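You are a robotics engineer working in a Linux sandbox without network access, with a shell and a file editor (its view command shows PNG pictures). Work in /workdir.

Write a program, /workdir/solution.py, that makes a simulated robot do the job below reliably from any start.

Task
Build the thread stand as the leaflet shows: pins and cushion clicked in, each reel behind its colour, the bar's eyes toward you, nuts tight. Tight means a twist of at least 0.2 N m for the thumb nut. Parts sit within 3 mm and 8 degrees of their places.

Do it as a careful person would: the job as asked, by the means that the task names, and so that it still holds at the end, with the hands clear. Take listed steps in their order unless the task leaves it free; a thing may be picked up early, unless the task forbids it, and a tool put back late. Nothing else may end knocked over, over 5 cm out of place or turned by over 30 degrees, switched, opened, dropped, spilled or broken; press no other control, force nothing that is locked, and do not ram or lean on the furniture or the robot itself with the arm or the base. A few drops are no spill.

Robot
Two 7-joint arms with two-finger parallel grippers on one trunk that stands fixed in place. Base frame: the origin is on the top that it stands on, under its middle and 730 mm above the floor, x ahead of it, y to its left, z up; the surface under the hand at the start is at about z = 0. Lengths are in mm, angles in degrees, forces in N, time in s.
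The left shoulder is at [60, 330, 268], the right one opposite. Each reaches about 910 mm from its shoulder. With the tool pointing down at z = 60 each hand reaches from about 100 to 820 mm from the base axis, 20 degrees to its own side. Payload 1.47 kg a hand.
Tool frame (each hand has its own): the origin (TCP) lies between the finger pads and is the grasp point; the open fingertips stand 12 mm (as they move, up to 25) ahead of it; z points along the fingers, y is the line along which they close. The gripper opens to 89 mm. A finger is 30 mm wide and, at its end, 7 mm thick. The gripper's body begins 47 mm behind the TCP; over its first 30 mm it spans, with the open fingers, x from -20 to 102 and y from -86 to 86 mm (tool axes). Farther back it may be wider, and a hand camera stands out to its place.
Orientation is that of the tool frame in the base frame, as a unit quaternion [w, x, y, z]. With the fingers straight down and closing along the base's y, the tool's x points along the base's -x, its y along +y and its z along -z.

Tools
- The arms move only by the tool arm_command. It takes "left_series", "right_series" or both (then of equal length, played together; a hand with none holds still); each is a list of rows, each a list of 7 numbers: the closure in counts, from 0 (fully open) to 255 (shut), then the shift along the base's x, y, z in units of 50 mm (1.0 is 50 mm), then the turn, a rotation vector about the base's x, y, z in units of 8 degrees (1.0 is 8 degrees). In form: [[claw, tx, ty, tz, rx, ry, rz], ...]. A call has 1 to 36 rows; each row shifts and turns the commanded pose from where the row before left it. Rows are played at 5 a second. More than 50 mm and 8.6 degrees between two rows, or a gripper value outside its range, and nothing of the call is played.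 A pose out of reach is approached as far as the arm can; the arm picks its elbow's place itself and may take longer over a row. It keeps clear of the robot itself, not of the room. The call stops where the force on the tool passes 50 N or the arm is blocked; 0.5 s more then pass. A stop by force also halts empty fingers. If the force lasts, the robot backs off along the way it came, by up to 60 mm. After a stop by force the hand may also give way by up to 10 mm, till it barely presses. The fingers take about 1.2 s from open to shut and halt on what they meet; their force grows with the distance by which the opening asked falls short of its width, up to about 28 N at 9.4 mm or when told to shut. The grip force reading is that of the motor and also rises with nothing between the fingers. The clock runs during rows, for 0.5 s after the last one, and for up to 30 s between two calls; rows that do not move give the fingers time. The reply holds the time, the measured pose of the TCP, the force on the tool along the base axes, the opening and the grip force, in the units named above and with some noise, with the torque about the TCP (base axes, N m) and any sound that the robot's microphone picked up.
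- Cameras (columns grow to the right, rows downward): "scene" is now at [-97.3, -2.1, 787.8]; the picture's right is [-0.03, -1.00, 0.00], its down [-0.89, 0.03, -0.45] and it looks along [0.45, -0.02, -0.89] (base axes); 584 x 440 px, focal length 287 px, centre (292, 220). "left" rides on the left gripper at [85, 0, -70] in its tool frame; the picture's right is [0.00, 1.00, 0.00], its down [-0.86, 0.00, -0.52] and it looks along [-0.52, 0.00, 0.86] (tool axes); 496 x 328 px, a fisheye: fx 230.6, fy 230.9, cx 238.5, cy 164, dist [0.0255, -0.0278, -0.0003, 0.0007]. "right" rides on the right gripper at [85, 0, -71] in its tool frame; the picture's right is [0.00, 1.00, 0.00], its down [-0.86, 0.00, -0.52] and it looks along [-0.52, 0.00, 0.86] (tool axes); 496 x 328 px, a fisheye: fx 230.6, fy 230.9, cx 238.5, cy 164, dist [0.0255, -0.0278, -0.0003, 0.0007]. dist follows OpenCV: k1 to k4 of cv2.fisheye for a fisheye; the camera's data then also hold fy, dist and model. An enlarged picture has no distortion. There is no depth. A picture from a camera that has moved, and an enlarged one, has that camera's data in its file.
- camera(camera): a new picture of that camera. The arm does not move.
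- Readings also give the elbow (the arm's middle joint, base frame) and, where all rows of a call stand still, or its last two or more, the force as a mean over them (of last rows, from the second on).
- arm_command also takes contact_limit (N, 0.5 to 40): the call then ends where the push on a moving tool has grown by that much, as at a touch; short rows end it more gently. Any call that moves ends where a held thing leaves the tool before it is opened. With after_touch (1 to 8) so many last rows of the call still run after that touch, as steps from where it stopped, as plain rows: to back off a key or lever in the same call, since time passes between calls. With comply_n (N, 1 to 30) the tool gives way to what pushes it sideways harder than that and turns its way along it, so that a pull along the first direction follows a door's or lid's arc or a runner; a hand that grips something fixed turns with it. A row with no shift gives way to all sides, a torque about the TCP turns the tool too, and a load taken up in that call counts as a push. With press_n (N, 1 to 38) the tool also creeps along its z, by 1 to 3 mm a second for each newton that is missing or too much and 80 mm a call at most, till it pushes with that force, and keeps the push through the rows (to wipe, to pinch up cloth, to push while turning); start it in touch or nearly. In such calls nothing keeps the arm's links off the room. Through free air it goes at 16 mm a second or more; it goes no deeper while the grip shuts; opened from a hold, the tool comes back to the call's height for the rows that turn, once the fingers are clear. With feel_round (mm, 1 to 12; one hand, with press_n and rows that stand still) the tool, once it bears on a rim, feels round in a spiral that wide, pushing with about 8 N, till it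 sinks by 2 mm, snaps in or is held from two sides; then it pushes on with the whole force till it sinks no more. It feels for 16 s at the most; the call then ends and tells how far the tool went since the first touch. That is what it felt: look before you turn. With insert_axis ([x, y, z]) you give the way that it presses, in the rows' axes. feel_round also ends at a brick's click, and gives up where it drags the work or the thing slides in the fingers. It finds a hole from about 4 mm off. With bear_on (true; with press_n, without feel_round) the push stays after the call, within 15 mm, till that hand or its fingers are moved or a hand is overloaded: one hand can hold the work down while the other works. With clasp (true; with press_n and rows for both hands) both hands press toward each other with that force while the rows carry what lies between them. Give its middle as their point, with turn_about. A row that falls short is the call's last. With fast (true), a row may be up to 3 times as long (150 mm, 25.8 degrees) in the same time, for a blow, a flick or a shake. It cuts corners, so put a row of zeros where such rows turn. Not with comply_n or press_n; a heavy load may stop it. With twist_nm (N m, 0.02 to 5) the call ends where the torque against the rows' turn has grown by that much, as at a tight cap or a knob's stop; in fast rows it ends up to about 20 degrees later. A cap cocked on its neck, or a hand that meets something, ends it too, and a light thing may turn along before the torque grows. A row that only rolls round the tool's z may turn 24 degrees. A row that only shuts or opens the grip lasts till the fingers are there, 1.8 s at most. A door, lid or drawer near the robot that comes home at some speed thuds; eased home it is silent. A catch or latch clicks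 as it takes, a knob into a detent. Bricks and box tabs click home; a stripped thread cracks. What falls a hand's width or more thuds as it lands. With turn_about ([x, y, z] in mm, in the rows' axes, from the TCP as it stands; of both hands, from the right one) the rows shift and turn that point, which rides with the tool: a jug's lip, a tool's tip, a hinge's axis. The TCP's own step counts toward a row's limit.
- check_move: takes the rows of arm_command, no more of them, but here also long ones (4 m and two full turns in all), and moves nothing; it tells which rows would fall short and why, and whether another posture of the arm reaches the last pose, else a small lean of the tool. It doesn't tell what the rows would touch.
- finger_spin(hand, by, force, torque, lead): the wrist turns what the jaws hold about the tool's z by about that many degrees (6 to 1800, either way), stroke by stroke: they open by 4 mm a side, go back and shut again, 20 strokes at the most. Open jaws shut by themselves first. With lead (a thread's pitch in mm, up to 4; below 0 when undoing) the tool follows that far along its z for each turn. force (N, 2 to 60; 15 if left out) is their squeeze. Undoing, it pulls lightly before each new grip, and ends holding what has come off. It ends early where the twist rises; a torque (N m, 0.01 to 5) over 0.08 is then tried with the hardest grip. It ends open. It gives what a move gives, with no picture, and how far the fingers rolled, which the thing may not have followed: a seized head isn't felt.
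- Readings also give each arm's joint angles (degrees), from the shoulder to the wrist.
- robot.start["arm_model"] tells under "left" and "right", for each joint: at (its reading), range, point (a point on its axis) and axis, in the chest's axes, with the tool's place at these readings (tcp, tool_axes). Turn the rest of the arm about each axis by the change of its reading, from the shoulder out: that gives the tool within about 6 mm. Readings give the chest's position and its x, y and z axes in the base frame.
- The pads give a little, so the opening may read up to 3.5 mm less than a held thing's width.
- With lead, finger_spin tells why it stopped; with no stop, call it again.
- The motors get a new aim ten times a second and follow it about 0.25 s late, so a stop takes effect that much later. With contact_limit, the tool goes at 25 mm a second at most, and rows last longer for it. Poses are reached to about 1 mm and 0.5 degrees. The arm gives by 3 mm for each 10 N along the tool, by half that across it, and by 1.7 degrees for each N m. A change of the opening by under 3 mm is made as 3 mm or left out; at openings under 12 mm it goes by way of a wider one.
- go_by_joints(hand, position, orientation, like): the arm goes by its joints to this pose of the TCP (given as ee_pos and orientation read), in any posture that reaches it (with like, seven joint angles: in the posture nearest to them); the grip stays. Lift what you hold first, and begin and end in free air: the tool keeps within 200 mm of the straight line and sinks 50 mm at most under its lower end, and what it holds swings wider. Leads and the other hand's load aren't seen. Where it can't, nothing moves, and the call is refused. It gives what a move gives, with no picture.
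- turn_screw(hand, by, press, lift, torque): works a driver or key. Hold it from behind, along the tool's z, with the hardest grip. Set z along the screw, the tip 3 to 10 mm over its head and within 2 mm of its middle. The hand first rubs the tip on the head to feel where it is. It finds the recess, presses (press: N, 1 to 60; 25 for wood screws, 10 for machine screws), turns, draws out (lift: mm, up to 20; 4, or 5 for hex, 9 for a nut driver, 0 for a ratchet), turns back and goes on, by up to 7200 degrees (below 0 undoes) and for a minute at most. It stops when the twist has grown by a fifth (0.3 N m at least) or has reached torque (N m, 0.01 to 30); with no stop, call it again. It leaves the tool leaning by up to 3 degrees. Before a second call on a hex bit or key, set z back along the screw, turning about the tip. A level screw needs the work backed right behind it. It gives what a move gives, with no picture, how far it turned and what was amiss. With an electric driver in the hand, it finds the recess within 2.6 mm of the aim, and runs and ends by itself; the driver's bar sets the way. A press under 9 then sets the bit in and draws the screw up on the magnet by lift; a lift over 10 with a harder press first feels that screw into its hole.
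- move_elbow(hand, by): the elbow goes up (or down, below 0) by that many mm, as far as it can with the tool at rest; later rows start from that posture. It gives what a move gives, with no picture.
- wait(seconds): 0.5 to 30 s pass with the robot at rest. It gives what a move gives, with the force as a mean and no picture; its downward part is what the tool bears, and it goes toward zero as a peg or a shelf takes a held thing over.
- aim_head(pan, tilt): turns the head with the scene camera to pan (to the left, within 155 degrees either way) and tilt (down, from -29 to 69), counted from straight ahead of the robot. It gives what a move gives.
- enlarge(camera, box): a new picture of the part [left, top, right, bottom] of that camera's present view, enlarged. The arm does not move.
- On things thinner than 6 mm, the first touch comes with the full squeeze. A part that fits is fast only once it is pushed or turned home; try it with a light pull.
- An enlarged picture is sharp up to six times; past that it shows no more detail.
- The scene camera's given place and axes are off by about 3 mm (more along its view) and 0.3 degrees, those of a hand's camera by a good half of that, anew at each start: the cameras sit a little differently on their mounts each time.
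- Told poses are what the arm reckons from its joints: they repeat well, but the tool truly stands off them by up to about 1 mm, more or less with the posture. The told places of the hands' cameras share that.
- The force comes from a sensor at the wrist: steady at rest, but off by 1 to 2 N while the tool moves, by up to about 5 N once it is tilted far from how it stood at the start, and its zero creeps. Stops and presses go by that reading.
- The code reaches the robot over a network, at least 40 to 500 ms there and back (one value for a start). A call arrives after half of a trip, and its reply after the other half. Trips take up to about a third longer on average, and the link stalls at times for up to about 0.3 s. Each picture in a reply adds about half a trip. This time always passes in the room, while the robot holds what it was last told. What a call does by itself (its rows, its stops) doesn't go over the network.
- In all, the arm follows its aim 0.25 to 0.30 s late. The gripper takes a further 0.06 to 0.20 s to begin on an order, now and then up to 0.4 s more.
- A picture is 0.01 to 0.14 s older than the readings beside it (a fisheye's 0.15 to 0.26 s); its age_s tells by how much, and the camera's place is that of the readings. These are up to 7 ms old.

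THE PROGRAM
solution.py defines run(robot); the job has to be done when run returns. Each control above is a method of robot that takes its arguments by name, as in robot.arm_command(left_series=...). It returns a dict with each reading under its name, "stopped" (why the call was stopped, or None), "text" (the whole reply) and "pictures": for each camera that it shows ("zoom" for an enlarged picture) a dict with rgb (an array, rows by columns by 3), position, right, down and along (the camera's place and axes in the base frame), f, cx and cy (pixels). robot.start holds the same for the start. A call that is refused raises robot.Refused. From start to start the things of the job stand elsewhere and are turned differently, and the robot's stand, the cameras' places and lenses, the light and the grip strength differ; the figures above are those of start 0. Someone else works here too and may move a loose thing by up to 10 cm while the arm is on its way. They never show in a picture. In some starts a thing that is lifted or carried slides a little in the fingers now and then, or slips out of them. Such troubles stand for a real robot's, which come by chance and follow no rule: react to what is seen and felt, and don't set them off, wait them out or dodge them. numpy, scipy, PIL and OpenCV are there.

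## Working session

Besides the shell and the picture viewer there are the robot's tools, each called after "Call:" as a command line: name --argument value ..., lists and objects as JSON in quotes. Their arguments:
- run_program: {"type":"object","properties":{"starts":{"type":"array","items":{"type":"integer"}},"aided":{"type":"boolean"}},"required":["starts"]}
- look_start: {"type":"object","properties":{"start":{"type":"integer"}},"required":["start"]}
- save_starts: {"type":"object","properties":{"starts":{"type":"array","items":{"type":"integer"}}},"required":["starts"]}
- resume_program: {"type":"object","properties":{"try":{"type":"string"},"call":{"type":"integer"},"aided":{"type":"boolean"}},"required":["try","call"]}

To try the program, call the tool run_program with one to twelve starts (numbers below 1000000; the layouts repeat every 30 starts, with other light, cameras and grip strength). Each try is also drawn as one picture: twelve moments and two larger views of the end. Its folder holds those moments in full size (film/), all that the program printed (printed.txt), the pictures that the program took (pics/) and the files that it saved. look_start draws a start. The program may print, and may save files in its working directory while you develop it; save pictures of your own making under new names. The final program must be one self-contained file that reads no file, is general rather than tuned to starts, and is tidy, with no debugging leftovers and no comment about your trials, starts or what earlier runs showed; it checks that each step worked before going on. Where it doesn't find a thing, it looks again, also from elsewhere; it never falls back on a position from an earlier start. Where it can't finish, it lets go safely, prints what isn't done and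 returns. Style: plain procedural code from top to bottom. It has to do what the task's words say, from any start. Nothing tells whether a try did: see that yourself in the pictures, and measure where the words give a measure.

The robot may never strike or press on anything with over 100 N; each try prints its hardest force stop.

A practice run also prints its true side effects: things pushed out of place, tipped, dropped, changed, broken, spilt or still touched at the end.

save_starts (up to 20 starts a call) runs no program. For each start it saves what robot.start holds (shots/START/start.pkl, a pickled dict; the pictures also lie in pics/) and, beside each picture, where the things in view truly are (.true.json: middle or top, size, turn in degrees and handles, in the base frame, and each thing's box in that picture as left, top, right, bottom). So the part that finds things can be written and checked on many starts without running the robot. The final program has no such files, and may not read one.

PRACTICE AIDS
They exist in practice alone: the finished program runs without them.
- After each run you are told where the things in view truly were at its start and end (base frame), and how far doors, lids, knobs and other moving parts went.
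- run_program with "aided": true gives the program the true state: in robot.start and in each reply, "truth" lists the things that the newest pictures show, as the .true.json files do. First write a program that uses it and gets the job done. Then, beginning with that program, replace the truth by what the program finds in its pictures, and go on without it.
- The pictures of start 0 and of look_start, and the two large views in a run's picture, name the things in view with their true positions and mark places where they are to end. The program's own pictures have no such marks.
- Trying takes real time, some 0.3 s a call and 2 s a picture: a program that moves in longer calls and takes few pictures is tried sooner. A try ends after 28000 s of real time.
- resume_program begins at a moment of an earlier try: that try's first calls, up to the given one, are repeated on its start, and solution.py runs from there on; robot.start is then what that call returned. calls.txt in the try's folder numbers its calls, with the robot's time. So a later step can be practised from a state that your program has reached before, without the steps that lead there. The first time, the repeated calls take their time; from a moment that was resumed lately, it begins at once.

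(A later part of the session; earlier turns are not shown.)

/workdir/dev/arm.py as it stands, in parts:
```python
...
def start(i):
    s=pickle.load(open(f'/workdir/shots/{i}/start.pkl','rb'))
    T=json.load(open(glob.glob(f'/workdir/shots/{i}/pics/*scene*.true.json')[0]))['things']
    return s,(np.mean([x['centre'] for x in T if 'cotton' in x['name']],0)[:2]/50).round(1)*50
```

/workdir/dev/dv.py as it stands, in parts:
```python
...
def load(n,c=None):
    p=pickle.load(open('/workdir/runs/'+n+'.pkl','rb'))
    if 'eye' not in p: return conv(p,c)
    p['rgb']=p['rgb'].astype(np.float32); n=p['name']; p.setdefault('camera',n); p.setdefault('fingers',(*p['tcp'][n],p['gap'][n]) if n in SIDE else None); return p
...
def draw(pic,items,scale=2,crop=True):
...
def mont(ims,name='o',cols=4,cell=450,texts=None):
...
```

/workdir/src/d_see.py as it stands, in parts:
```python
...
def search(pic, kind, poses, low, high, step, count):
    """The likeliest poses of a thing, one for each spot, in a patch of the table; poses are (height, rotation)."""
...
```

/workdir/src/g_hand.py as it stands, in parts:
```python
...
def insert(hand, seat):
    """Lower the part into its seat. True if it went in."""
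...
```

```bash
cd /workdir; grep -h -E "blocked|out of reach" runs/019_start*/log.txt | cut -c1-330; echo; grep -h "held" runs/019_start*/log.txt | cut -c1-150; grep -h -c "heard: snap" runs/019_start*/log.txt; python - <<'E'
import re
s=open('/workdir/runs/019_start22/log.txt').read()
i=s.index('call 157'); j=s.index('call 217')
for l in s[i:j].split('\n'):
    if not l.startswith('    S'): print(re.sub(r" \['hardest.*",'',l)[:200])
E
```

```text
117  270.7 go_ travel<bring<place_part | r [ 304.9 -237.1  409. ] d[  4.9  74.  204. ] y-49 g6.0 F[ 0.6 -1.3 -1.7] J3 12 J7 -120 E[ -90 -321  525] stopped (right hand): the arm was blocked ['the right wrist leant on something, up to 75 N', 'hardest press of base, trunk or arm so far: 38 N', 'stops so far: 1']
451  978.1 arm travel<look_closely | r [ 285.8 -506.5  112.9] d[-0.3  1.1 41.2] y132 g30.8 F[ 0.1 -0.3  0.6] J3 134 J7 -176 E[ 127 -361  556]  ['right hand out of reach, approached as far as the arm can: row 3 (row 3: joint 1, 5, 7 at its end (1 is at the shoulder); short by 8.0 mm and 0.0 degrees)', 'hardest press of base, trun
101  202.1 go_ travel<look_closely<pick | r [ 482.9 -420.1  329.8] d[153.  -54.7  99.6] y-145 g16.8 F[ 0.4 -0.2  0.1] J3 -41 J7 -148 E[ -97 -479  473] stopped (right hand): the arm was blocked (forearm on something outside) ['the right forearm leant on something, up to 101 N', 'hardest press of base, trunk or arm so far: 97 N', 
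102  203.1 go_ travel<park<table_pictures | r [ 483.  -417.7  329.6] d[ 0.1  2.4 -0.2] y-145 g16.8 F[ 0.8 -0.2 -0.2] J3 -41 J7 -148 E[ -97 -480  472] stopped (right hand): the arm was blocked (forearm on something outside) ['the right forearm leant on something, up to 46 N', 'hardest press of base, trunk or arm so far: 97 N', 's
116  228.4 go_ travel<look_closely<pick | r [ 485.5 -399.6  336.6] d[ 2.5 18.1  7. ] y-141 g16.8 F[ 0.8 -0.2 -0.1] J3 -40 J7 -149 E[ -96 -480  472] stopped (right hand): the arm was blocked (forearm on something outside) ['the right forearm leant on something, up to 43 N', 'hardest press of base, trunk or arm so far: 97 N', 'sto
127  253.5 go_ travel<look_closely<pick | r [ 455.8 -226.4  178.2] d[125.7 138.6 -52.1] y-96 g16.8 F[0.5 0.3 0.9] J3 67 J7 -123 E[ 129 -460  527] stopped (right hand): the arm was blocked (forearm on something outside) ['the right forearm leant on something, up to 63 N', 'hardest press of base, trunk or arm so far: 97 N', 'stops

111  268.8 enl measure_held right p044  
    held False pin off [0.6 0.  6.7] tilt 23.0 lean 23.0 sc 0.27 Toff [3.1 0.9 5. ] Ttilt 1
144  339.6 enl measure_held right p059  
    held False pin off [ 0.5 -0.   6.9] tilt 22.9 lean 22.9 sc 0.29 Toff [3.  0.7 4.2] Ttilt 1
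174  404.2 enl measure_held right p072  
    held True pin off [-5.   0.3 11.2] tilt 23.0 lean 22.9 sc 0.31 Toff [3.7 0.3 4.1] Ttilt 0
179  420.2 arm feel_in<insert<place_part | r [210.7  89.8  44.6] d[  3.4  -2.5 -11. ] y-54 g6.0 F[-0.2 -0.5  1.2] J3 99 J7 -123 E[ -86 -140  445] stop
280  654.8 enl measure_held right p107  
    held False pin off [ 1.4 -0.   6.5] tilt 22.8 lean 22.8 sc 0.23 Toff [3.1 0.8 3.8] Ttilt 1
307  719.2 enl measure_held right p117  
    held True pin off [ 3.7 -0.1  1.8] tilt 22.9 lean 22.9 sc 0.31 Toff [3.3 0.7 4.6] Ttilt 0
312  731.7 arm feel_in<insert<place_part | r [214.1  47.6  44.5] d[  0.7   0.4 -10.6] y-36 g5.6 F[ 0.3 -0.4  1.4] J3 99 J7 -141 E[ -57 -140  466] stop
330  767.4 enl measure_held right p121  
    held False pin off [ 0.6 -0.   6.9] tilt 23.1 lean 23.1 sc 0.27 Toff [2.2 1.2 3.7] Ttilt 0
335  775.6 enl measure_held right p123  
    held True pin off [-4.8 -0.  11.5] tilt 23.2 lean 23.1 sc 0.30 Toff [1.3 0.  5.1] Ttilt 0
339  790.0 arm feel_in<insert<place_part | r [216.5   9.1  46.6] d[  3.4   1.2 -11. ] y6 g6.0 F[ 0.4 -0.2  1.3] J3 1 J7 -148 E[ 123 -237  544] stopped
357  825.8 enl measure_held right p127  
    held True pin off [ 0.2 -1.4  3.1] tilt -12.3 lean -12.3 sc 0.61 Toff [1.2 0.3 4.1] Ttilt 0
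361  837.6 arm feel_in<insert<place_part | r [215.4 -34.2  46.2] d[ 0.3  0.2 -9.2] y-126 g6.0 F[ 0.3 -0.7  1.2] J3 56 J7 -137 E[ 252 -212  463] stoppe
379  868.8 enl measure_held right p131  
    held True pin off [-1.1 -1.3  3.7] tilt -3.8 lean -3.7 sc 0.47 Toff [ 1.  -0.4  2.8] Ttilt 0
384  883.4 arm feel_in<insert<place_part | r [216.8 -77.6  44.8] d[ -1.6   1.3 -10.9] y-126 g6.0 F[ 1.1 -0.4  1.6] J3 68 J7 -128 E[ 237 -267  499] sto
403  916.7 enl measure_held right p135  
    held True pin off [-0.3 -1.2  3.8] tilt -4.5 lean -4.5 sc 0.60 Toff [ 0.1 -0.6  3.5] Ttilt 0
406  926.2 arm feel_in<insert<place_part | r [ 219.7 -120.4   44.6] d[  0.    0.7 -10.6] y-120 g6.0 F[ 0.1 -0.1  1.5] J3 69 J7 -142 E[ 216 -289  519] 
426  963.9 enl measure_held left p139  
    held True reel off [ 0.3  0.3 19.2] tilt -0.5 lean -0.1 sc 0.91 Toff [ 1.6  0.3 18.4] Ttilt 0
448 1004.4 enl measure_held left p143  
    held True reel off [ 7.1  0.2 18.7] tilt -17.5 lean -16.8 sc 0.76 Toff [ 7.8 -0.5 17.9] Ttilt 1
470 1044.0 enl measure_held left p147  
    held True reel off [-1.   0.5 18.2] tilt -0.2 lean 0.1 sc 0.85 Toff [-0.1 -0.3 18.1] Ttilt 0
492 1084.8 enl measure_held left p151  
    held True reel off [ 3.6  0.2 18.9] tilt -9.6 lean -9.4 sc 0.85 Toff [ 4.5 -0.  18.2] Ttilt 1
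511 1121.6 enl measure_held left p155  
    held True reel off [ 0.1  0.3 20.6] tilt -0.4 lean 0.0 sc 0.93 Toff [ 0.2  0.  19.6] Ttilt 0
532 1161.3 enl measure_held left p159  
    held True reel off [ 1.4  0.4 20.1] tilt -4.3 lean -4.0 sc 0.79 Toff [ 2.3  0.3 19. ] Ttilt 0
183  358.2 enl measure_held right p090  
    held True pin off [-0.9  0.   4.7] tilt -0.1 lean -0.1 sc 0.76 Toff [-1.1 -0.4  5.2] Ttilt 0
186  365.5 arm feel_in<insert<place_part | r [338.1 117.7  43.6] d[  0.4   0.4 -13.1] y-120 g6.1 F[-0.4 -0.1 -0.1] J3 42 J7 -159 E[ 252 -132  379] sto
276  541.4 enl measure_held right p136  
    held True pin off [-0.5  0.4  4.8] tilt -0.2 lean -0.2 sc 0.58 Toff [-0.4  0.1  4.7] Ttilt 0
280  550.0 arm feel_in<insert<place_part | r [331.4  75.1  43.5] d[ -0.4   0.6 -13.2] y-108 g5.6 F[-0.2 -0.5  0.4] J3 56 J7 -160 E[ 280 -177  397] sto
151  338.1 enl measure_held right p063  
    held True pin off [-1.6 -0.1  5. ] tilt 0.1 lean 0.1 sc 0.62 Toff [0.6 0.7 2.6] Ttilt 0
154  347.2 arm feel_in<insert<place_part | r [320.3 103.9  43.5] d[  0.8  -0.3 -12.2] y-66 g6.0 F[-0.2 -0.7  0.3] J3 105 J7 -96 E[-38 -84 404] stopped
188  424.9 enl measure_held right p074  
    held True pin off [ 0.2 -0.3  4.8] tilt 0.0 lean 0.1 sc 0.66 Toff [ 1.2 -0.2  5.5] Ttilt 0
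192  435.3 arm feel_in<insert<place_part | r [317.5  60.6  44. ] d[  0.    0.6 -11.8] y-102 g6.0 F[ 0.1 -0.5  0.4] J3 56 J7 -163 E[ 278 -189  415] sto
211  474.8 enl measure_held right p078  
    held True pin off [-0.7 -0.1  3.9] tilt 0.1 lean 0.1 sc 0.75 Toff [0.8 0.2 3.5] Ttilt 0
214  484.0 arm feel_in<insert<place_part | r [314.4  16.8  44.3] d[ -0.1  -0.7 -11. ] y-180 g6.0 F[ 0.6 -1.   0.2] J3 126 J7 -166 E[ 103 -100  452] st
231  518.6 enl measure_held right p082  
    held True pin off [-0.2 -0.7  3.5] tilt -0.0 lean 0.0 sc 0.65 Toff [1.1 0.  3.6] Ttilt 0
235  529.6 arm feel_in<insert<place_part | r [312.2 -25.   44. ] d[ -0.2   0.4 -10.6] y-138 g6.0 F[0.1 0.  0.8] J3 60 J7 -127 E[ 272 -253  462] stoppe
273  629.0 enl measure_held right p100  
    held True pin off [ 0.3 -0.4  3.9] tilt -0.2 lean -0.1 sc 0.57 Toff [ 1.6 -0.2  4.2] Ttilt 0
276  638.8 arm feel_in<insert<place_part | r [309.2 -68.3  44. ] d[ -0.1   0.6 -11.3] y-138 g6.0 F[-0.2 -0.1  1.2] J3 58 J7 -132 E[ 254 -274  487] sto
307  696.9 enl measure_held right p115  
    held True pin off [-0.2 -0.7  3.7] tilt -0.5 lean -0.5 sc 0.61 Toff [ 0.6 -0.4  4.1] Ttilt 0
311  707.3 arm feel_in<insert<place_part | r [ 307.7 -110.9   44. ] d[  0.2   0.5 -11.5] y-126 g6.0 F[ 0.2 -0.1  1.4] J3 -108 J7 -138 E[ 272 -328  477
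331  744.1 enl measure_held left p119  
    held True reel off [-0.3 -0.  20.9] tilt -0.4 lean -0.0 sc 0.91 Toff [ 0.4 -0.5 20. ] Ttilt 0
353  783.4 enl measure_held left p123  
    held True reel off [ 0.9  0.  20.3] tilt -0.6 lean -0.2 sc 0.94 Toff [ 0.9  0.  19. ] Ttilt 0
358  803.9 arm feel_in<insert<place_part | l [318.6  62.8  61.7] d[  2.    2.7 -60.3] y143 g28.8 F[-0.2 -0.8  0.1] J3 3 J7 7 E[ 96 293 561] stopped in
376  833.6 enl measure_held left p127  
    held True reel off [ 0.7  0.5 19.8] tilt -0.6 lean -0.2 sc 0.91 Toff [ 0.9  0.7 19.2] Ttilt 0
396  870.1 enl measure_held left p131  
    held True reel off [ 0.1  0.  19.1] tilt -0.6 lean -0.1 sc 0.92 Toff [ 0.3  0.6 18.1] Ttilt 0
418  910.4 enl measure_held left p135  
    held True reel off [ 1.1  0.3 20.4] tilt -0.4 lean 0.0 sc 0.93 Toff [ 1.4  0.3 19.9] Ttilt 0
440  950.9 enl measure_held left p139  
    held True reel off [ 0.9 -0.3 19.5] tilt -0.8 lean -0.3 sc 0.93 Toff [ 1.3  0.4 18. ] Ttilt 0
6
2
6
0
call 157
158  353.4 arm set_gap<pick | r [320.  103.9 122.9] d[-0.3  0.  -0.8] y-66 g16.8 F[ 0.2 -0.2 -0.3] J3 96 J7 -93 E[ -44 -105  433] 
159  355.3 arm rise<travel | r [319.6 103.7 204.8] d[-0.7 -0.2 -0.2] y-66 g16.8 F[ 0.2  0.1 -0.5] J3 87 J7 -90 E[ -41 -122  456] 
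160  359.6 go_ travel<look_closely<pick | r [ 300.  -265.4  204.3] d[ -20.3 -369.3   -0.7] y-180 g16.8 F[ 0.2 -0.1 -0.1] J3 -54 J7 -135 E[  95 -431  546] 
161  361.3 arm travel<look_closely | r [ 299.9 -266.2  129. ] d[-0.2 -0.4  1.3] y-180 g16.8 F[ 0.  -0.1 -0.3] J3 -69 J7 -135 E[ 118 -403  551] 
162  361.3 enl look_closely<pick right p065  
    near pin [ 299.2 -265.5   45.4] tilt 0.0 yaw 0.0 sc 0.83 r [0.02, 0.0] was [ 300.1 -265.8   44. ] 0.91 T (array([ 299., -265.,   45.]), 0.0, 0)
163  363.7 arm pick | r [ 299.4 -266.   118.2] d[ 0.2 -0.5  1.1] y-180 g16.8 F[ 0.3 -0.3 -0.2] J3 -73 J7 -136 E[ 121 -397  552] 
164  367.7 arm pick | r [ 298.7 -265.8   49.9] d[-0.5 -0.3  0.5] y-180 g16.8 F[ 0.4  0.  -0.5] J3 -102 J7 -126 E[ 165 -379  542] 
165  369.9 arm set_gap<pick | r [ 298.8 -265.8   49.9] d[-0.4 -0.3  0.5] y-180 g6.0 F[ 0.4  0.  -0.3] J3 -102 J7 -126 E[ 165 -379  542] 
166  371.8 arm pick | r [ 299.2 -265.9   64. ] d[-0.  -0.4  0.6] y-180 g6.0 F[ 0.3 -0.3 -0.7] J3 -96 J7 -129 E[ 155 -383  545] 
    pick True pin
167  374.0 arm rise<travel | r [ 299.2 -265.9  205.6] d[-0.  -0.4  0.6] y-180 g6.0 F[ 0.2 -0.1 -0.4] J3 -57 J7 -129 E[ 106 -446  538] 
REFUSED go_by_joints travel<bring<place_part it found no way there; nothing moved
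REFUSED go_by_joints travel<bring<place_part it found no way there; nothing moved
REFUSED go_by_joints travel<bring<place_part it found no way there; nothing moved
REFUSED go_by_joints travel<bring<place_part it found no way there; nothing moved
REFUSED go_by_joints travel<put_back<place_part it found no way there; nothing moved
168  378.0 arm set_gap<put_back<place_part | r [ 299.1 -265.9  205.5] d[-0.1 -0.4  0.5] y-180 g16.8 F[ 0.4 -0.2 -0.3] J3 -57 J7 -129 E[ 106 -447  538]  ['heard: thud', 'hardest press of base, trunk or
169  382.5 go_ travel<park<table_pictures | r [ 330.2 -365.4  229.9] d[ 31.  -99.9  24.9] y-90 g16.8 F[ 0.3 -0.1 -0.1] J3 -8 J7 -92 E[ -94 -342  523] 
170  382.5 enl table_pictures<survey scene p066  
171  382.5 enl table_pictures<survey scene p067  
172  382.5 enl table_pictures<survey scene p068  
    find_base True [343.4  -5.6  -0. ] T [(array([344.,  -6.,  64.]), -93.0, 0)]
173  382.5 enl survey left p069  
174  382.5 enl survey right p070  
175  382.5 enl find_parts<survey scene p071  
    near bar [ 410.4 -200.7   20. ] tilt 0.0 yaw -9.7 sc 0.68 s [0.3, 0.54] was [ 410.4 -200.8   20. ] 0.60 T (array([ 411., -205.,   19.]), -10.0, 1)
176  400.7 arm set_gap<pick | r [ 330.3 -365.1  230. ] d[0.1 0.3 0.1] y-90 g16.8 F[ 0.3  0.  -0.2] J3 -8 J7 -92 E[ -93 -342  523] 
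177  405.4 go_ travel<look_closely<pick | r [ 299.3 -265.3  204.7] d[-30.9 100.1 -25.2] y-150 g16.8 F[ 0.3 -0.2 -0.5] J3 125 J7 -162 E[  98 -436  543] 
178  407.2 arm travel<look_closely | r [ 299.3 -265.5  128. ] d[-0.3 -0.1  0.3] y-150 g16.8 F[ 0.1 -0.4 -0.2] J3 109 J7 -150 E[ 142 -449  528] 
179  407.2 enl look_closely<pick right p072  
    near pin [ 299.1 -265.    45.4] tilt 0.0 yaw 0.0 sc 0.83 r [0.04, 0.03] was [ 299.6 -265.4   44. ] 0.91 T (array([ 299., -265.,   45.]), -2.0, 0)
180  409.6 arm pick | r [ 298.9 -265.5  117.5] d[-0.2 -0.5  0.4] y-150 g16.8 F[ 0.2 -0.2 -0.2] J3 107 J7 -149 E[ 146 -445  529] 
181  413.7 arm pick | r [ 299.1 -265.6   50.1] d[ 0.  -0.6  0.7] y-150 g16.8 F[ 0.2 -0.2 -0.3] J3 86 J7 -143 E[ 178 -412  529] 
182  415.9 arm set_gap<pick | r [ 299.2 -265.6   50.1] d[ 0.1 -0.6  0.7] y-150 g6.0 F[ 0.2 -0.2 -0.2] J3 86 J7 -143 E[ 178 -412  529] 
183  417.8 arm pick | r [ 298.9 -265.    63.6] d[-0.2  0.   0.2] y-150 g6.0 F[ 0.2  0.  -0.5] J3 90 J7 -146 E[ 168 -415  532] 
    pick True pin
184  419.9 arm rise<travel | r [ 299.1 -265.6  205.2] d[ 0.  -0.6  0.2] y-150 g6.0 F[ 0.2 -0.2 -0.3] J3 121 J7 -150 E[ 130 -477  517] 
185  423.0 go_ travel<bring<place_part | r [316.8  60.9 205.1] d[ 17.7 325.9   0.1] y-102 g6.0 F[ 0.3 -0.3 -0.2] J3 65 J7 -171 E[ 251 -208  461] 
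186  424.9 arm travel<bring | r [317.   59.8  85.5] d[-0.1 -0.6 -0.2] y-102 g6.0 F[ 0.3 -0.4 -0.2] J3 60 J7 -165 E[ 273 -199  429] 
187  424.9 enl measure_base<bring right p073  
    base_in base [343.3  -6.    0.3] tilt 0.0 yaw -93.4 sc 0.64   T [(array([344.,  -6.,  64.]), -93.0, 0)]
188  424.9 enl measure_held right p074  
    held True pin off [ 0.2 -0.3  4.8] tilt 0.0 lean 0.1 sc 0.66 Toff [ 1.2 -0.2  5.5] Ttilt 0
189  428.5 arm bring<place_part | r [317.3  59.2  62.3] d[ 0.  -0.7  0.2] y-102 g6.0 F[ 0.4 -0.1 -0.4] J3 57 J7 -165 E[ 274 -194  424] 
190  430.1 arm settle<bring<place_part | r [317.4  60.2  62.4] d[0.1 0.3 0.3] y-102 g6.0 F[ 0.3 -0.3 -0.6] J3 57 J7 -165 E[ 274 -193  423] 
191  431.6 arm insert | r [317.5  60.   55.8] d[ 0.2  0.1 11.7] y-102 g6.0 F[0.3 0.1 0.1] J3 57 J7 -164 E[ 276 -193  421] stopped in row 1 (right hand): touch
192  435.3 arm feel_in<insert<place_part | r [317.5  60.6  44. ] d[  0.    0.6 -11.8] y-102 g6.0 F[ 0.1 -0.5  0.4] J3 56 J7 -163 E[ 278 -189  415] stopped in row 3 (right hand): it sank and bears agai
    insert True pin short -3.1
193  437.3 arm set_gap<place_part | r [317.5  60.6  43.9] d[ 0.   0.  -0.1] y-102 g16.8 F[ 0.1  0.  -0.4] J3 56 J7 -163 E[ 278 -189  414] 
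194  439.1 arm rise<place_part | r [317.8  60.4 124. ] d[ 0.3 -0.2  0.3] y-102 g16.8 F[ 0.1 -0.1 -0.3] J3 62 J7 -167 E[ 269 -203  438] 
195  439.1 enl sits right p075  
    sits True pin [316.9  59.7  41.4] tilt 0.0 yaw -93.4 sc 0.78   d [-0.2 -0.4 -0.9] T (array([318.,  61.,  42.]), 46.0, 0)
=== fill True pin [-64.5 -30.   42. ] call 195
196  441.2 arm set_gap<pick | r [317.9  60.4 123.8] d[ 0.4 -0.2  0.1] y-102 g16.8 F[ 0.1 -0.1 -0.4] J3 62 J7 -167 E[ 269 -203  438] 
197  443.2 arm rise<travel | r [317.6  60.8 205.2] d[0.1 0.2 0.2] y-102 g16.8 F[ 0.3 -0.3  0. ] J3 66 J7 -171 E[ 253 -206  457] 
198  450.1 go_ travel<look_closely<pick | r [ 334.4 -266.4  204.6] d[  16.9 -327.    -0.4] y132 g16.8 F[ 0.3 -0.1 -0.2] J3 68 J7 -172 E[  94 -134  490] 
199  451.8 arm travel<look_closely | r [ 335.2 -265.3  128.1] d[0.4 0.5 0.4] y132 g16.8 F[ 0.2 -0.3 -0.4] J3 83 J7 -162 E[ 107 -184  523] 
200  451.8 enl look_closely<pick right p076  
    near pin [ 333.7 -265.2   45.1] tilt 0.0 yaw 0.0 sc 0.88 r [0.04, 0.05] was [ 334.8 -265.8   44. ] 0.93 T (array([ 334., -265.,   45.]), 0.0, 0)
201  454.2 arm pick | r [ 333.9 -264.1  117.3] d[0.2 1.1 0.5] y132 g16.8 F[ 0.2 -0.3  0.1] J3 86 J7 -161 E[ 110 -190  526] 
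202  455.7 arm settle<pick | r [ 333.9 -265.4  117.2] d[ 0.2 -0.2  0.4] y132 g16.8 F[ 0.3 -0.3  0.1] J3 86 J7 -161 E[ 111 -193  527] 
203  457.2 arm settle<pick | r [ 333.7 -265.3  117. ] d[-0.  -0.1  0.2] y132 g16.8 F[ 0.3 -0.3  0.2] J3 85 J7 -162 E[ 108 -194  528] 
204  461.3 arm pick | r [ 333.8 -265.5   48.8] d[ 0.1 -0.3 -0.3] y132 g16.8 F[ 0.2 -0.1  0.2] J3 108 J7 -164 E[ 149 -212  526] 
205  463.4 arm set_gap<pick | r [ 333.7 -265.5   48.7] d[-0.  -0.3 -0.4] y132 g6.0 F[ 0.2 -0.1  0.1] J3 108 J7 -164 E[ 149 -212  526] 
206  465.3 arm pick | r [ 334.1 -265.2   62.3] d[ 0.4 -0.  -0.8] y132 g6.0 F[ 0.2 -0.3 -0.2] J3 104 J7 -162 E[ 141 -213  530] 
    pick True pin
207  467.5 arm rise<travel | r [ 333.3 -265.4  205.3] d[-0.4 -0.2  0.3] y132 g6.0 F[ 0.  -0.2 -0.4] J3 68 J7 -150 E[  73 -218  544] 
REFUSED go_by_joints travel<bring<place_part it found no way there; nothing moved
REFUSED go_by_joints travel<bring<place_part it found no way there; nothing moved
REFUSED go_by_joints travel<bring<place_part it found no way there; nothing moved
208  471.9 go_ travel<bring<place_part | r [314.8  17.1 205.2] d[-18.9 282.3   0.2] y-180 g6.0 F[-0.1 -0.3 -0.2] J3 114 J7 -156 E[  86 -134  490] 
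209  474.8 arm travel<bring | r [315.2  18.2  84.5] d[ 0.4  0.8 -0.4] y-180 g6.0 F[ 0.4 -0.1  0. ] J3 122 J7 -163 E[  95 -104  459] 
210  474.8 enl measure_base<bring right p077  
    base_in base [342.5  -6.1   0.1] tilt 0.0 yaw -93.5 sc 0.82   T [(array([344.,  -6.,  64.]), -93.0, 0)]
211  474.8 enl measure_held right p078  
    held True pin off [-0.7 -0.1  3.9] tilt 0.1 lean 0.1 sc 0.75 Toff [0.8 0.2 3.5] Ttilt 0
212  478.4 arm bring<place_part | r [314.8  17.7  60.2] d[ 0.3  0.4 -0.8] y-180 g6.0 F[ 0.2 -0.2 -0.1] J3 125 J7 -164 E[ 101 -101  454] 
213  480.0 arm insert | r [314.5  17.5  55.3] d[-0.   0.2 12.3] y-180 g6.0 F[ 0.1 -0.2  1.3] J3 125 J7 -164 E[101 -99 452] stopped in row 1 (right hand): touch
214  484.0 arm feel_in<insert<place_part | r [314.4  16.8  44.3] d[ -0.1  -0.7 -11. ] y-180 g6.0 F[ 0.6 -1.   0.2] J3 126 J7 -166 E[ 103 -100  452] stopped in row 3 (right hand): it sank and bears aga
    insert True pin short -1.7
215  486.0 arm set_gap<place_part | r [314.5  16.8  44.5] d[0.1 0.  0.2] y-180 g16.8 F[ 0.2 -0.8  0.5] J3 126 J7 -166 E[102 -99 450] 
216  487.7 arm rise<place_part | r [314.4  17.2 123.7] d[0.  0.4 0. ] y180 g16.8 F[ 0.6 -0.1 -0.1] J3 118 J7 -160 E[  88 -114  471] 
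217  487.7 enl sits right p079  
    sits True pin [313.9  16.9  41.7] tilt 0.0 yaw -93.5 sc 0.75   d [ 0.  -0.3 -0.4] T (array([315.,  17.,  42.]), 47.0, 1)
=== fill True pin [-21.5 -30.   42. ] 
```

```bash
cd /workdir; grep -h -i -E "thud|left the|leaves|slip|slid" runs/019_start*/log.txt | sed -E 's/ J3.*E\[[^]]*\]//' | cut -c1-200; python - <<'E'
import sys; sys.path.insert(0,'dev')
from arm import *
s,reels=start(12)
for h in ('left','right'): print(s['arm_model'][h]['range'])
import glob,json
for i in range(30):
    T=json.load(open(glob.glob(f'/workdir/shots/{i}/pics/*scene*.true.json')[0]))['things']
    print(i,[(t['name'][:7],t['centre'],t['yaw'],t.get('tilt')) for t in T if t['name'] in('thimble','guide bar','pin cushion')])
E
```

```text
  8   18.2 arm set_gap<slide_base<face_base<prepare_base | l [329.7 364.9 229.9] d[ 0.  -0.1  0. ] y90 g45.6 F[-0.4  0.  -0.2]  
  9   21.7 go_ travel<slide_base | l [226.7 124.  205.4] d[-103.  -241.   -24.5] y172 g45.6 F[-0.1 -0.1 -0.2]  
 11   25.6 go_ travel<slide_base | r [ 194.5 -102.9  204.7] d[-135.6  262.3  -25. ] y-8 g45.6 F[-0.2 -0.1 -0.2]  
 13   31.6 arm slide_base<face_base<prepare_base | l [227.  124.9  91. ] d[ 0.2  0.5 -0.2] y172 g45.6 F[0.  0.3 0. ]  
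 14   34.0 arm set_gap<slide_base<face_base<prepare_base | l [227.1 126.1  91.1] d[ 0.3  1.7 -0.1] y172 g12.8 F[0.7 3.9 0.8]  
 15   40.5 arm slide_base<face_base<prepare_base | l [357.   30.8  88.7] d[-0.6  4.9 -3.3] y86 g12.8 F[-0.8  7.4 -0.1]  
 16   43.1 arm set_gap<slide_base<face_base<prepare_base | l [357.   30.8  88.7] d[-0.6  4.9 -3.3] y86 g44.4 F[-0.2  0.4 -0.1]  
 17   45.1 arm slide_base<face_base<prepare_base | l [356.8  26.8 204.8] d[-0.8  0.9 -0.2] y86 g44.4 F[-0.3  0.3  0.1]  
 23   57.7 arm set_gap<slide_base<face_base<prepare_base | l [330.1 364.7 229.7] d[ 0.1 -0.2 -0.1] y90 g44.9 F[-0.3  0.2  0.1]  
 24   61.2 go_ travel<slide_base | l [126.   30.2 205. ] d[-204.  -334.7  -24.8] y91 g44.9 F[0.  0.  0.1]  
 26   65.9 go_ travel<slide_base | r [355.8  34.8 204.8] d[ 26.1 400.  -25.4] y-89 g44.9 F[ 0.  -0.1 -0.1]  
 28   72.7 arm slide_base<face_base<prepare_base | l [125.6  30.6  91.4] d[-0.   0.4 -0.3] y91 g44.4 F[-0.2  0.1  0.2]  
 29   75.1 arm set_gap<slide_base<face_base<prepare_base | l [127.4  30.5  91.8] d[1.8 0.3 0.1] y91 g12.8 F[5.9 0.4 0.4]  
 30   81.3 arm slide_base<face_base<prepare_base | l [280.4 105.4  91.8] d[-3.6  0.4 -0.2] y-1 g12.8 F[-10.4  -1.    3.5]  
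 31   83.8 arm set_gap<slide_base<face_base<prepare_base | l [280.4 105.4  91.8] d[-3.6  0.4 -0.2] y-1 g44.9 F[-0.2  0.3  0.3]  
 32   85.7 arm slide_base<face_base<prepare_base | l [284.4 105.5 204.8] d[ 0.4  0.5 -0.2] y-0 g44.9 F[-0.1  0.2  0.2]  
559 1219.0 arm set_gap<put_back<place_part | r [287.3 -54.8 205.4] d[ 0.2 -0.2  0.4] y-90 g30.8 F[ 0.6 -0.2  0.3]  ['heard: thud']
 82  139.1 arm set_gap<put_back<place_part | r [ 301.1 -264.8  204.8] d[-0.1  0.  -0.2] y-144 g16.8 F[-0.4  0.1 -0.3]  ['heard: thud']
104  186.8 arm set_gap<put_back<place_part | r [ 300.  -265.3  204.6] d[-0.4 -0.4 -0.4] y-162 g16.8 F[-0.2 -0.3 -0.3]  ['heard: thud']
  9   19.6 arm set_gap<slide_base<face_base<prepare_base | l [329.9 364.9 229.8] d[ 0.1  0.1 -0.2] y90 g44.8 F[ 0.  -0.2  0. ]  
 10   22.4 go_ travel<slide_base | l [462.   35.4 204.4] d[ 132.2 -329.4  -25.6] y132 g44.8 F[-0.3  0.3 -0.1]  
 12   28.6 go_ travel<slide_base | r [ 290.7 -116.1  205.2] d[-39.3 249.1 -24.2] y132 g45.2 F[ 0.  -0.2  0.2]  
 14   34.5 arm slide_base<face_base<prepare_base | l [462.8  37.3  92.8] d[0.3 1.  0.5] y132 g44.8 F[ 0.   0.  -0.1]  
 15   36.9 arm set_gap<slide_base<face_base<prepare_base | l [461.9  36.4  93. ] d[-0.6  0.1  0.7] y132 g12.8 F[-2.1 -1.5  0.1]  
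 16   41.0 arm slide_base<face_base<prepare_base | l [393.6 106.7  93.2] d[ 3.6 -0.3  1.2] y-180 g12.8 F[ 6.4 -3.8 -0.2]  
 17   43.5 arm set_gap<slide_base<face_base<prepare_base | l [393.6 106.7  93.2] d[ 3.6 -0.3  1.2] y-180 g44.8 F[-0.1 -0.1 -0.2]  
 18   45.4 arm slide_base<face_base<prepare_base | l [389.8 107.9 206.3] d[-0.2  0.9  1.3] y-180 g44.8 F[ 0.   0.2 -0.3]  
168  378.0 arm set_gap<put_back<place_part | r [ 299.1 -265.9  205.5] d[-0.1 -0.4  0.5] y-180 g16.8 F[ 0.4 -0.2 -0.3]  ['heard: thud', 'hardest press of base, trunk or arm so far: 38 N', 'stops so far
  8   13.8 arm set_gap<slide_base<face_base<prepare_base | l [329.7 364.8 230.1] d[0.  0.  0.2] y90 g44.9 F[-0.6 -0.5 -0.2]  
  9   15.9 go_ travel<slide_base | l [237.8 161.7 205.1] d[ -91.9 -203.1  -24.8] y107 g44.9 F[-0.3  0.   0. ]  
 11   20.1 go_ travel<slide_base | r [456.9 229.5 204.7] d[127.1 594.9 -25.3] y-73 g44.9 F[ 0.1 -0.1  0.4]  
 13   25.4 arm slide_base<face_base<prepare_base | l [237.6 162.3  92.2] d[-0.3  0.6  0.1] y107 g44.9 F[-0.2 -0.3  0.2]  
 14   27.5 arm set_gap<slide_base<face_base<prepare_base | l [239.9 162.6  92.8] d[2.  0.9 0.7] y107 g12.9 F[7.6 3.4 0.1]  
 15   32.3 arm slide_base<face_base<prepare_base | l [321.2 234.5  92.1] d[-1.4 -1.7  0.1] y53 g12.9 F[-4.6 -6.   1.3]  
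 16   34.6 arm set_gap<slide_base<face_base<prepare_base | l [321.2 234.5  92.1] d[-1.4 -1.7  0.1] y53 g44.9 F[-0.3 -0.5 -0.2]  
 17   36.3 arm slide_base<face_base<prepare_base | l [322.6 236.6 205. ] d[0.  0.4 0. ] y53 g44.9 F[-0.1 -0.1 -0.2]  
 23   45.8 arm set_gap<slide_base<face_base<prepare_base | l [330.1 365.1 230.5] d[ 0.  -0.4  0. ] y90 g44.9 F[ 0.1 -0.1  0. ]  
 24   49.8 go_ travel<slide_base | l [316.  232.9 205.1] d[ -14.1 -132.6  -25.4] y-124 g44.9 F[ 0.  -0.2  0.4]  
 26   53.7 go_ travel<slide_base | r [506.5 105.  204.6] d[176.8 470.1 -25.4] y-124 g44.9 F[-0.2 -0.6 -0.1]  
 28   59.0 arm slide_base<face_base<prepare_base | l [316.4 232.4  92.3] d[-0.  -0.3  0.3] y-124 g44.9 F[-0.1 -0.1  0.2]  
 29   61.0 arm set_gap<slide_base<face_base<prepare_base | l [318.4 231.5  93.2] d[ 2.  -1.2  1.2] y-124 g12.9 F[ 3.6 -2.7  0.2]  
 30   65.9 arm slide_base<face_base<prepare_base | l [411.9 224.4  92.2] d[-4.1 -0.6  0.2] y180 g12.9 F[-10.4  -0.5   6.4]  
 31   68.2 arm set_gap<slide_base<face_base<prepare_base | l [411.9 224.4  92.2] d[-4.1 -0.6  0.2] y180 g44.9 F[-0.3 -0.2  0.3]  
 32   69.8 arm slide_base<face_base<prepare_base | l [416.4 224.9 205.3] d[ 0.4 -0.1  0.3] y180 g44.9 F[-0.1 -0.1 -0.2]  
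[[-175.0, 175.0], [-116.0, 118.0], [-175.0, 175.0], [-3.0, 181.0], [-175.0, 175.0], [-95.0, 178.0], [-175.0, 175.0]]
[[-175.0, 175.0], [-116.0, 118.0], [-175.0, 175.0], [-3.0, 181.0], [-175.0, 175.0], [-95.0, 178.0], [-175.0, 175.0]]
0 [('thimble', [316.0, -376.0, 11.0], 131.0, 0), ('guide b', [305.0, -220.0, 20.0], 0.0, 0), ('pin cus', [319.0, -288.0, 30.0], 0.0, 0)]
1 [('thimble', [429.0, -441.0, 11.0], 116.0, 0), ('guide b', [355.0, -270.0, 20.0], 0.0, 0), ('pin cus', [369.0, -338.0, 30.0], 0.0, 0)]
2 [('thimble', [446.0, -450.0, 11.0], -20.0, 0), ('guide b', [405.0, -270.0, 20.0], 0.0, 0), ('pin cus', [419.0, -338.0, 30.0], 0.0, 0)]
3 [('thimble', [383.0, -320.0, 11.0], 65.0, 0), ('guide b', [405.0, -170.0, 20.0], 0.0, 0), ('pin cus', [419.0, -238.0, 30.0], 0.0, 0)]
4 [('thimble', [316.0, -418.0, 11.0], -161.0, 0), ('guide b', [355.0, -270.0, 20.0], 0.0, 0), ('pin cus', [369.0, -338.0, 30.0], 0.0, 0)]
5 [('thimble', [328.0, -397.0, 11.0], 3.0, 0), ('guide b', [405.0, -220.0, 20.0], 0.0, 0), ('pin cus', [419.0, -288.0, 30.0], 0.0, 0)]
6 [('thimble', [485.0, -397.0, 11.0], -98.0, 0), ('guide b', [405.0, -220.0, 20.0], 0.0, 0), ('pin cus', [419.0, -288.0, 30.0], 0.0, 0)]
7 [('thimble', [364.0, -340.0, 17.0], 13.0, 0), ('guide b', [305.0, -220.0, 20.0], 0.0, 0), ('pin cus', [319.0, -288.0, 30.0], 0.0, 0)]
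8 [('thimble', [472.0, -447.0, 11.0], 43.0, 0), ('guide b', [405.0, -270.0, 20.0], 0.0, 0), ('pin cus', [419.0, -338.0, 30.0], 0.0, 0)]
9 [('thimble', [423.0, -296.0, 11.0], 154.0, 0), ('guide b', [405.0, -120.0, 20.0], 0.0, 0), ('pin cus', [419.0, -188.0, 30.0], 0.0, 0)]
10 [('thimble', [317.0, -394.0, 11.0], -95.0, 0), ('guide b', [405.0, -220.0, 20.0], 0.0, 0), ('pin cus', [419.0, -288.0, 30.0], 0.0, 0)]
11 [('thimble', [304.0, -438.0, 11.0], -75.0, 0), ('guide b', [355.0, -270.0, 20.0], 0.0, 0), ('pin cus', [369.0, -338.0, 30.0], 0.0, 0)]
12 [('thimble', [450.0, -280.0, 9.0], -178.0, 90), ('guide b', [405.0, -120.0, 20.0], 0.0, 0), ('pin cus', [419.0, -188.0, 30.0], 0.0, 0)]
13 [('thimble', [435.0, -402.0, 11.0], -70.0, 0), ('guide b', [355.0, -220.0, 20.0], 0.0, 0), ('pin cus', [369.0, -288.0, 30.0], 0.0, 0)]
14 [('thimble', [337.0, -405.0, 11.0], 17.0, 0), ('guide b', [305.0, -220.0, 20.0], 0.0, 0), ('pin cus', [319.0, -288.0, 30.0], 0.0, 0)]
15 [('thimble', [324.0, -401.0, 11.0], 119.0, 0), ('guide b', [305.0, -220.0, 20.0], 0.0, 0), ('pin cus', [319.0, -288.0, 30.0], 0.0, 0)]
16 [('thimble', [392.0, -391.0, 11.0], 108.0, 0), ('guide b', [405.0, -220.0, 20.0], 0.0, 0), ('pin cus', [419.0, -288.0, 30.0], 0.0, 0)]
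17 [('thimble', [475.0, -188.0, 17.0], 0.0, 0), ('guide b', [405.0, -120.0, 20.0], 0.0, 0), ('pin cus', [419.0, -188.0, 30.0], 0.0, 0)]
18 [('thimble', [415.0, -368.0, 11.0], 135.0, 0), ('guide b', [405.0, -220.0, 20.0], 0.0, 0), ('pin cus', [419.0, -288.0, 30.0], 0.0, 0)]
19 [('thimble', [339.0, -438.0, 9.0], -173.0, 90), ('guide b', [355.0, -270.0, 20.0], 0.0, 0), ('pin cus', [369.0, -338.0, 30.0], 0.0, 0)]
20 [('thimble', [285.0, -396.0, 11.0], -133.0, 0), ('guide b', [305.0, -220.0, 20.0], 0.0, 0), ('pin cus', [319.0, -288.0, 30.0], 0.0, 0)]
21 [('thimble', [371.0, -448.0, 11.0], 147.0, 0), ('guide b', [405.0, -270.0, 20.0], 0.0, 0), ('pin cus', [419.0, -338.0, 30.0], 0.0, 0)]
22 [('thimble', [390.0, -388.0, 11.0], 19.0, 0), ('guide b', [411.0, -205.0, 19.0], -10.0, 1), ('pin cus', [419.0, -288.0, 30.0], 0.0, 0)]
23 [('thimble', [271.0, -451.0, 11.0], -102.0, 0), ('guide b', [355.0, -270.0, 20.0], 0.0, 0), ('pin cus', [369.0, -338.0, 30.0], 0.0, 0)]
24 [('thimble', [364.0, -432.0, 9.0], 1.0, 90), ('guide b', [355.0, -270.0, 20.0], 0.0, 0), ('pin cus', [369.0, -338.0, 30.0], 0.0, 0)]
25 [('thimble', [369.0, -392.0, 11.0], -84.0, 0), ('guide b', [405.0, -220.0, 20.0], 0.0, 0), ('pin cus', [419.0, -288.0, 30.0], 0.0, 0)]
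26 [('thimble', [433.0, -377.0, 11.0], -152.0, 0), ('guide b', [405.0, -220.0, 20.0], 0.0, 0), ('pin cus', [419.0, -288.0, 30.0], 0.0, 0)]
27 [('thimble', [426.0, -439.0, 11.0], 167.0, 0), ('guide b', [355.0, -270.0, 20.0], 0.0, 0), ('pin cus', [369.0, -338.0, 30.0], 0.0, 0)]
28 [('thimble', [375.0, -291.0, 11.0], -98.0, 0), ('guide b', [405.0, -120.0, 20.0], 0.0, 0), ('pin cus', [419.0, -188.0, 30.0], 0.0, 0)]
29 [('thimble', [409.0, -418.0, 11.0], 46.0, 0), ('guide b', [405.0, -270.0, 20.0], 0.0, 0), ('pin cus', [419.0, -338.0, 30.0], 0.0, 0)]
```

```bash
cd /workdir; grep -n "enl measure_base" runs/019_start0/log.txt | tail -3 | cut -c1-80; cat > /tmp/v.py <<'E'
exec(open('/workdir/dev/dv.py').read())
import re
L=[l for l in open('/workdir/runs/019_start0/log.txt') if 'enl measure_base' in l]
ims=[]
for l in (L[-1],L[-2],L[3],L[-4]):
    pic=load('019_start0/'+re.search(r'p\d\d\d',l).group())
    ims.append(draw(pic,[dict(kind='base',place=pic['base'][0],rot=pic['base'][1])],2,False))
mont(ims,cols=2,cell=800)
E
python /tmp/v.py
```

```text
851:510 1121.6 enl measure_base<bring left p154  
879:531 1161.3 enl measure_base<bring left p158  
911:554 1209.0 enl measure_base<bring right p162  
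```

View /workdir/pics/o.png

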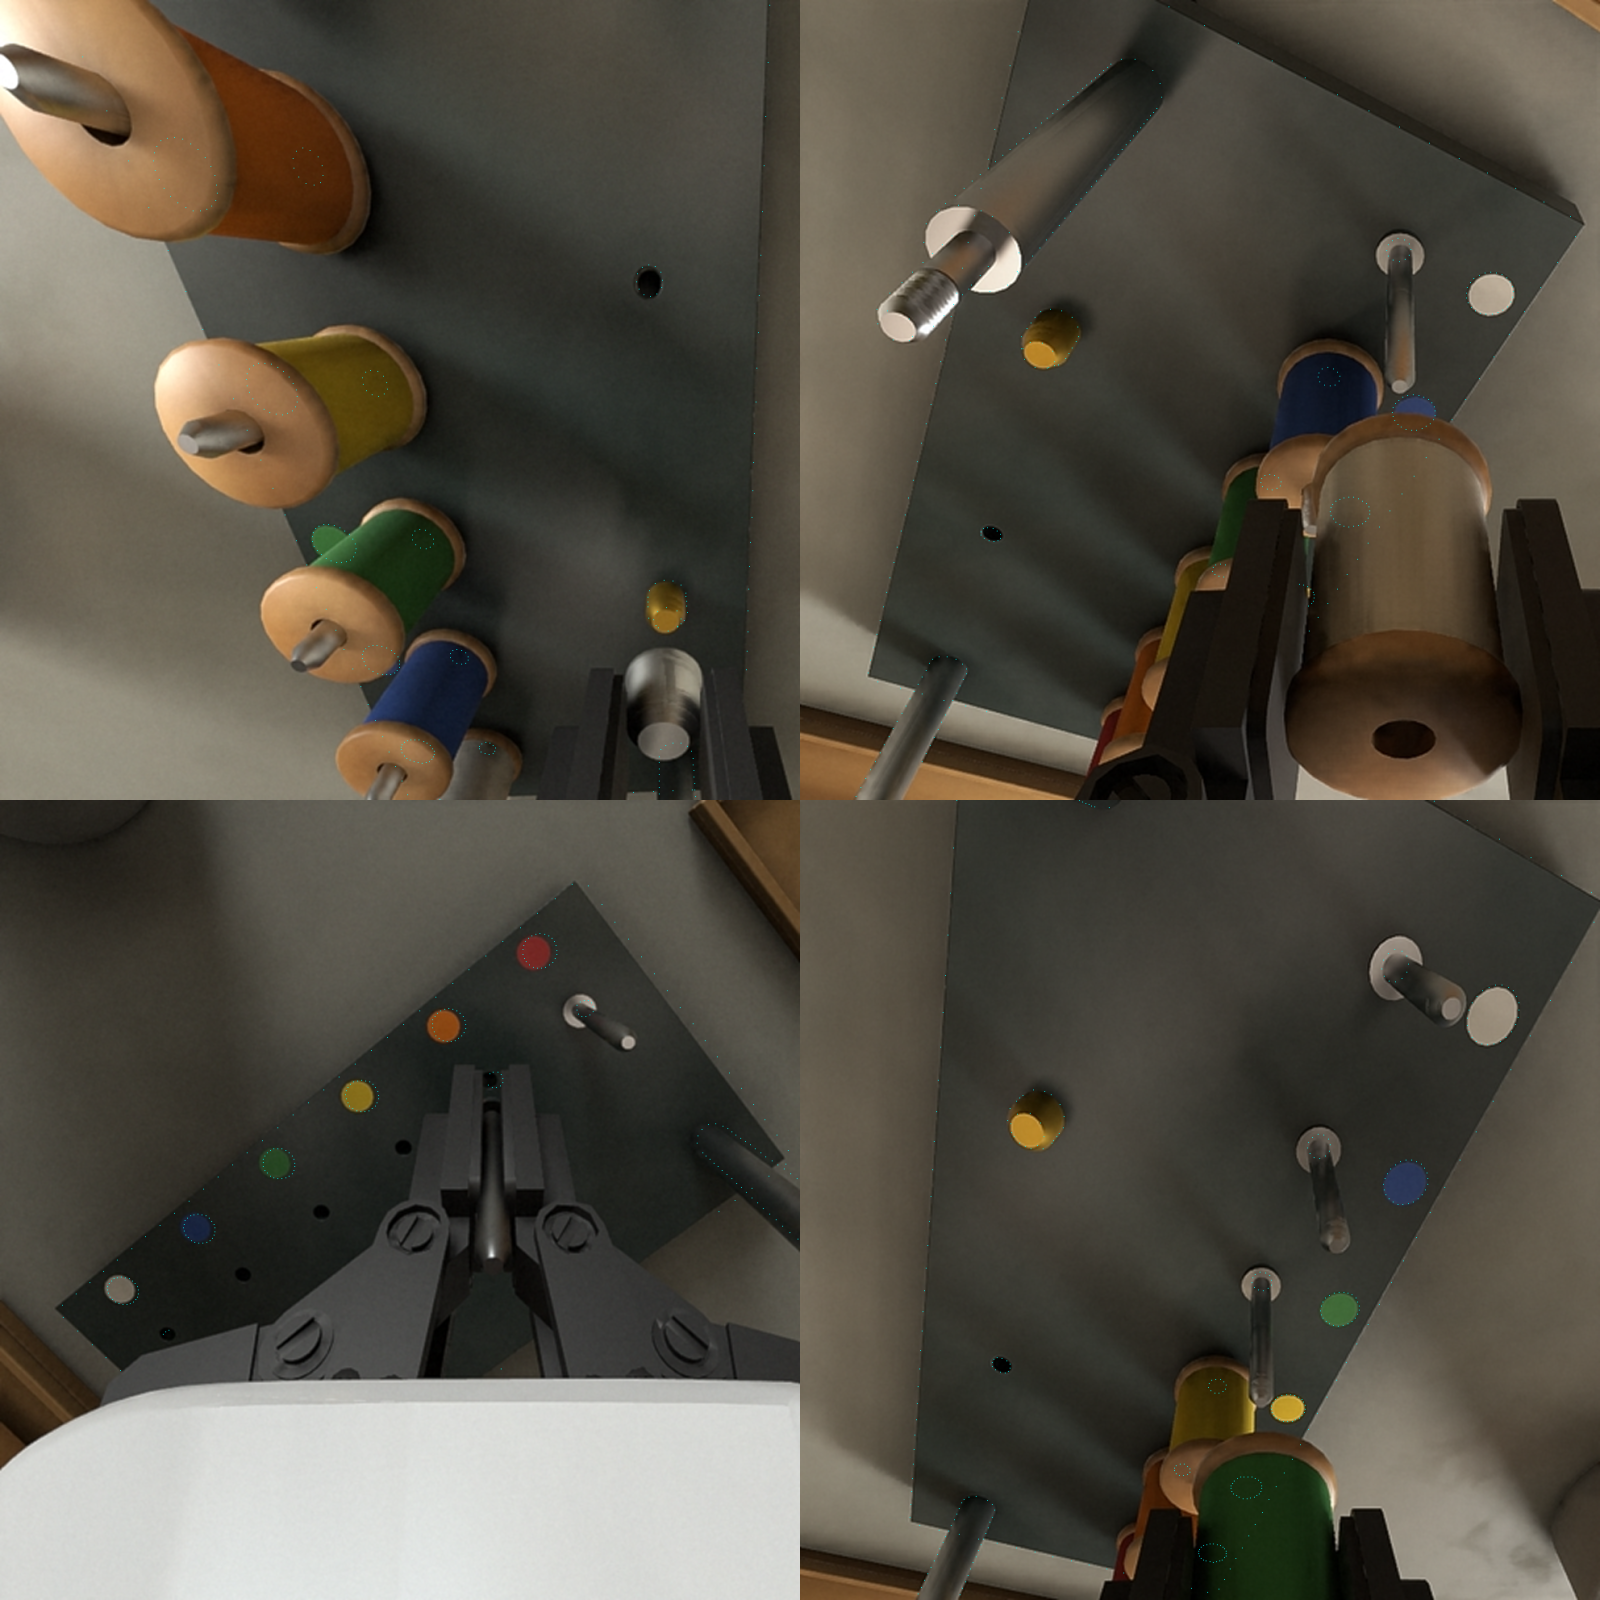

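```bash
cd /workdir; python - <<'E'
import cv2,numpy as np
ims=[cv2.imread(f'/workdir/shots/{i}/pics/000_scene.png') for i in (0,12,19,24,3,2)]
ims=[cv2.resize(im[40:340,40:544],None,fx=1.6,fy=1.6,interpolation=cv2.INTER_CUBIC) for im in ims]
cv2.imwrite('pics/o.png',np.vstack([np.hstack(ims[i:i+2]) for i in (0,2,4)]))
E
```

```text
(no output)
```

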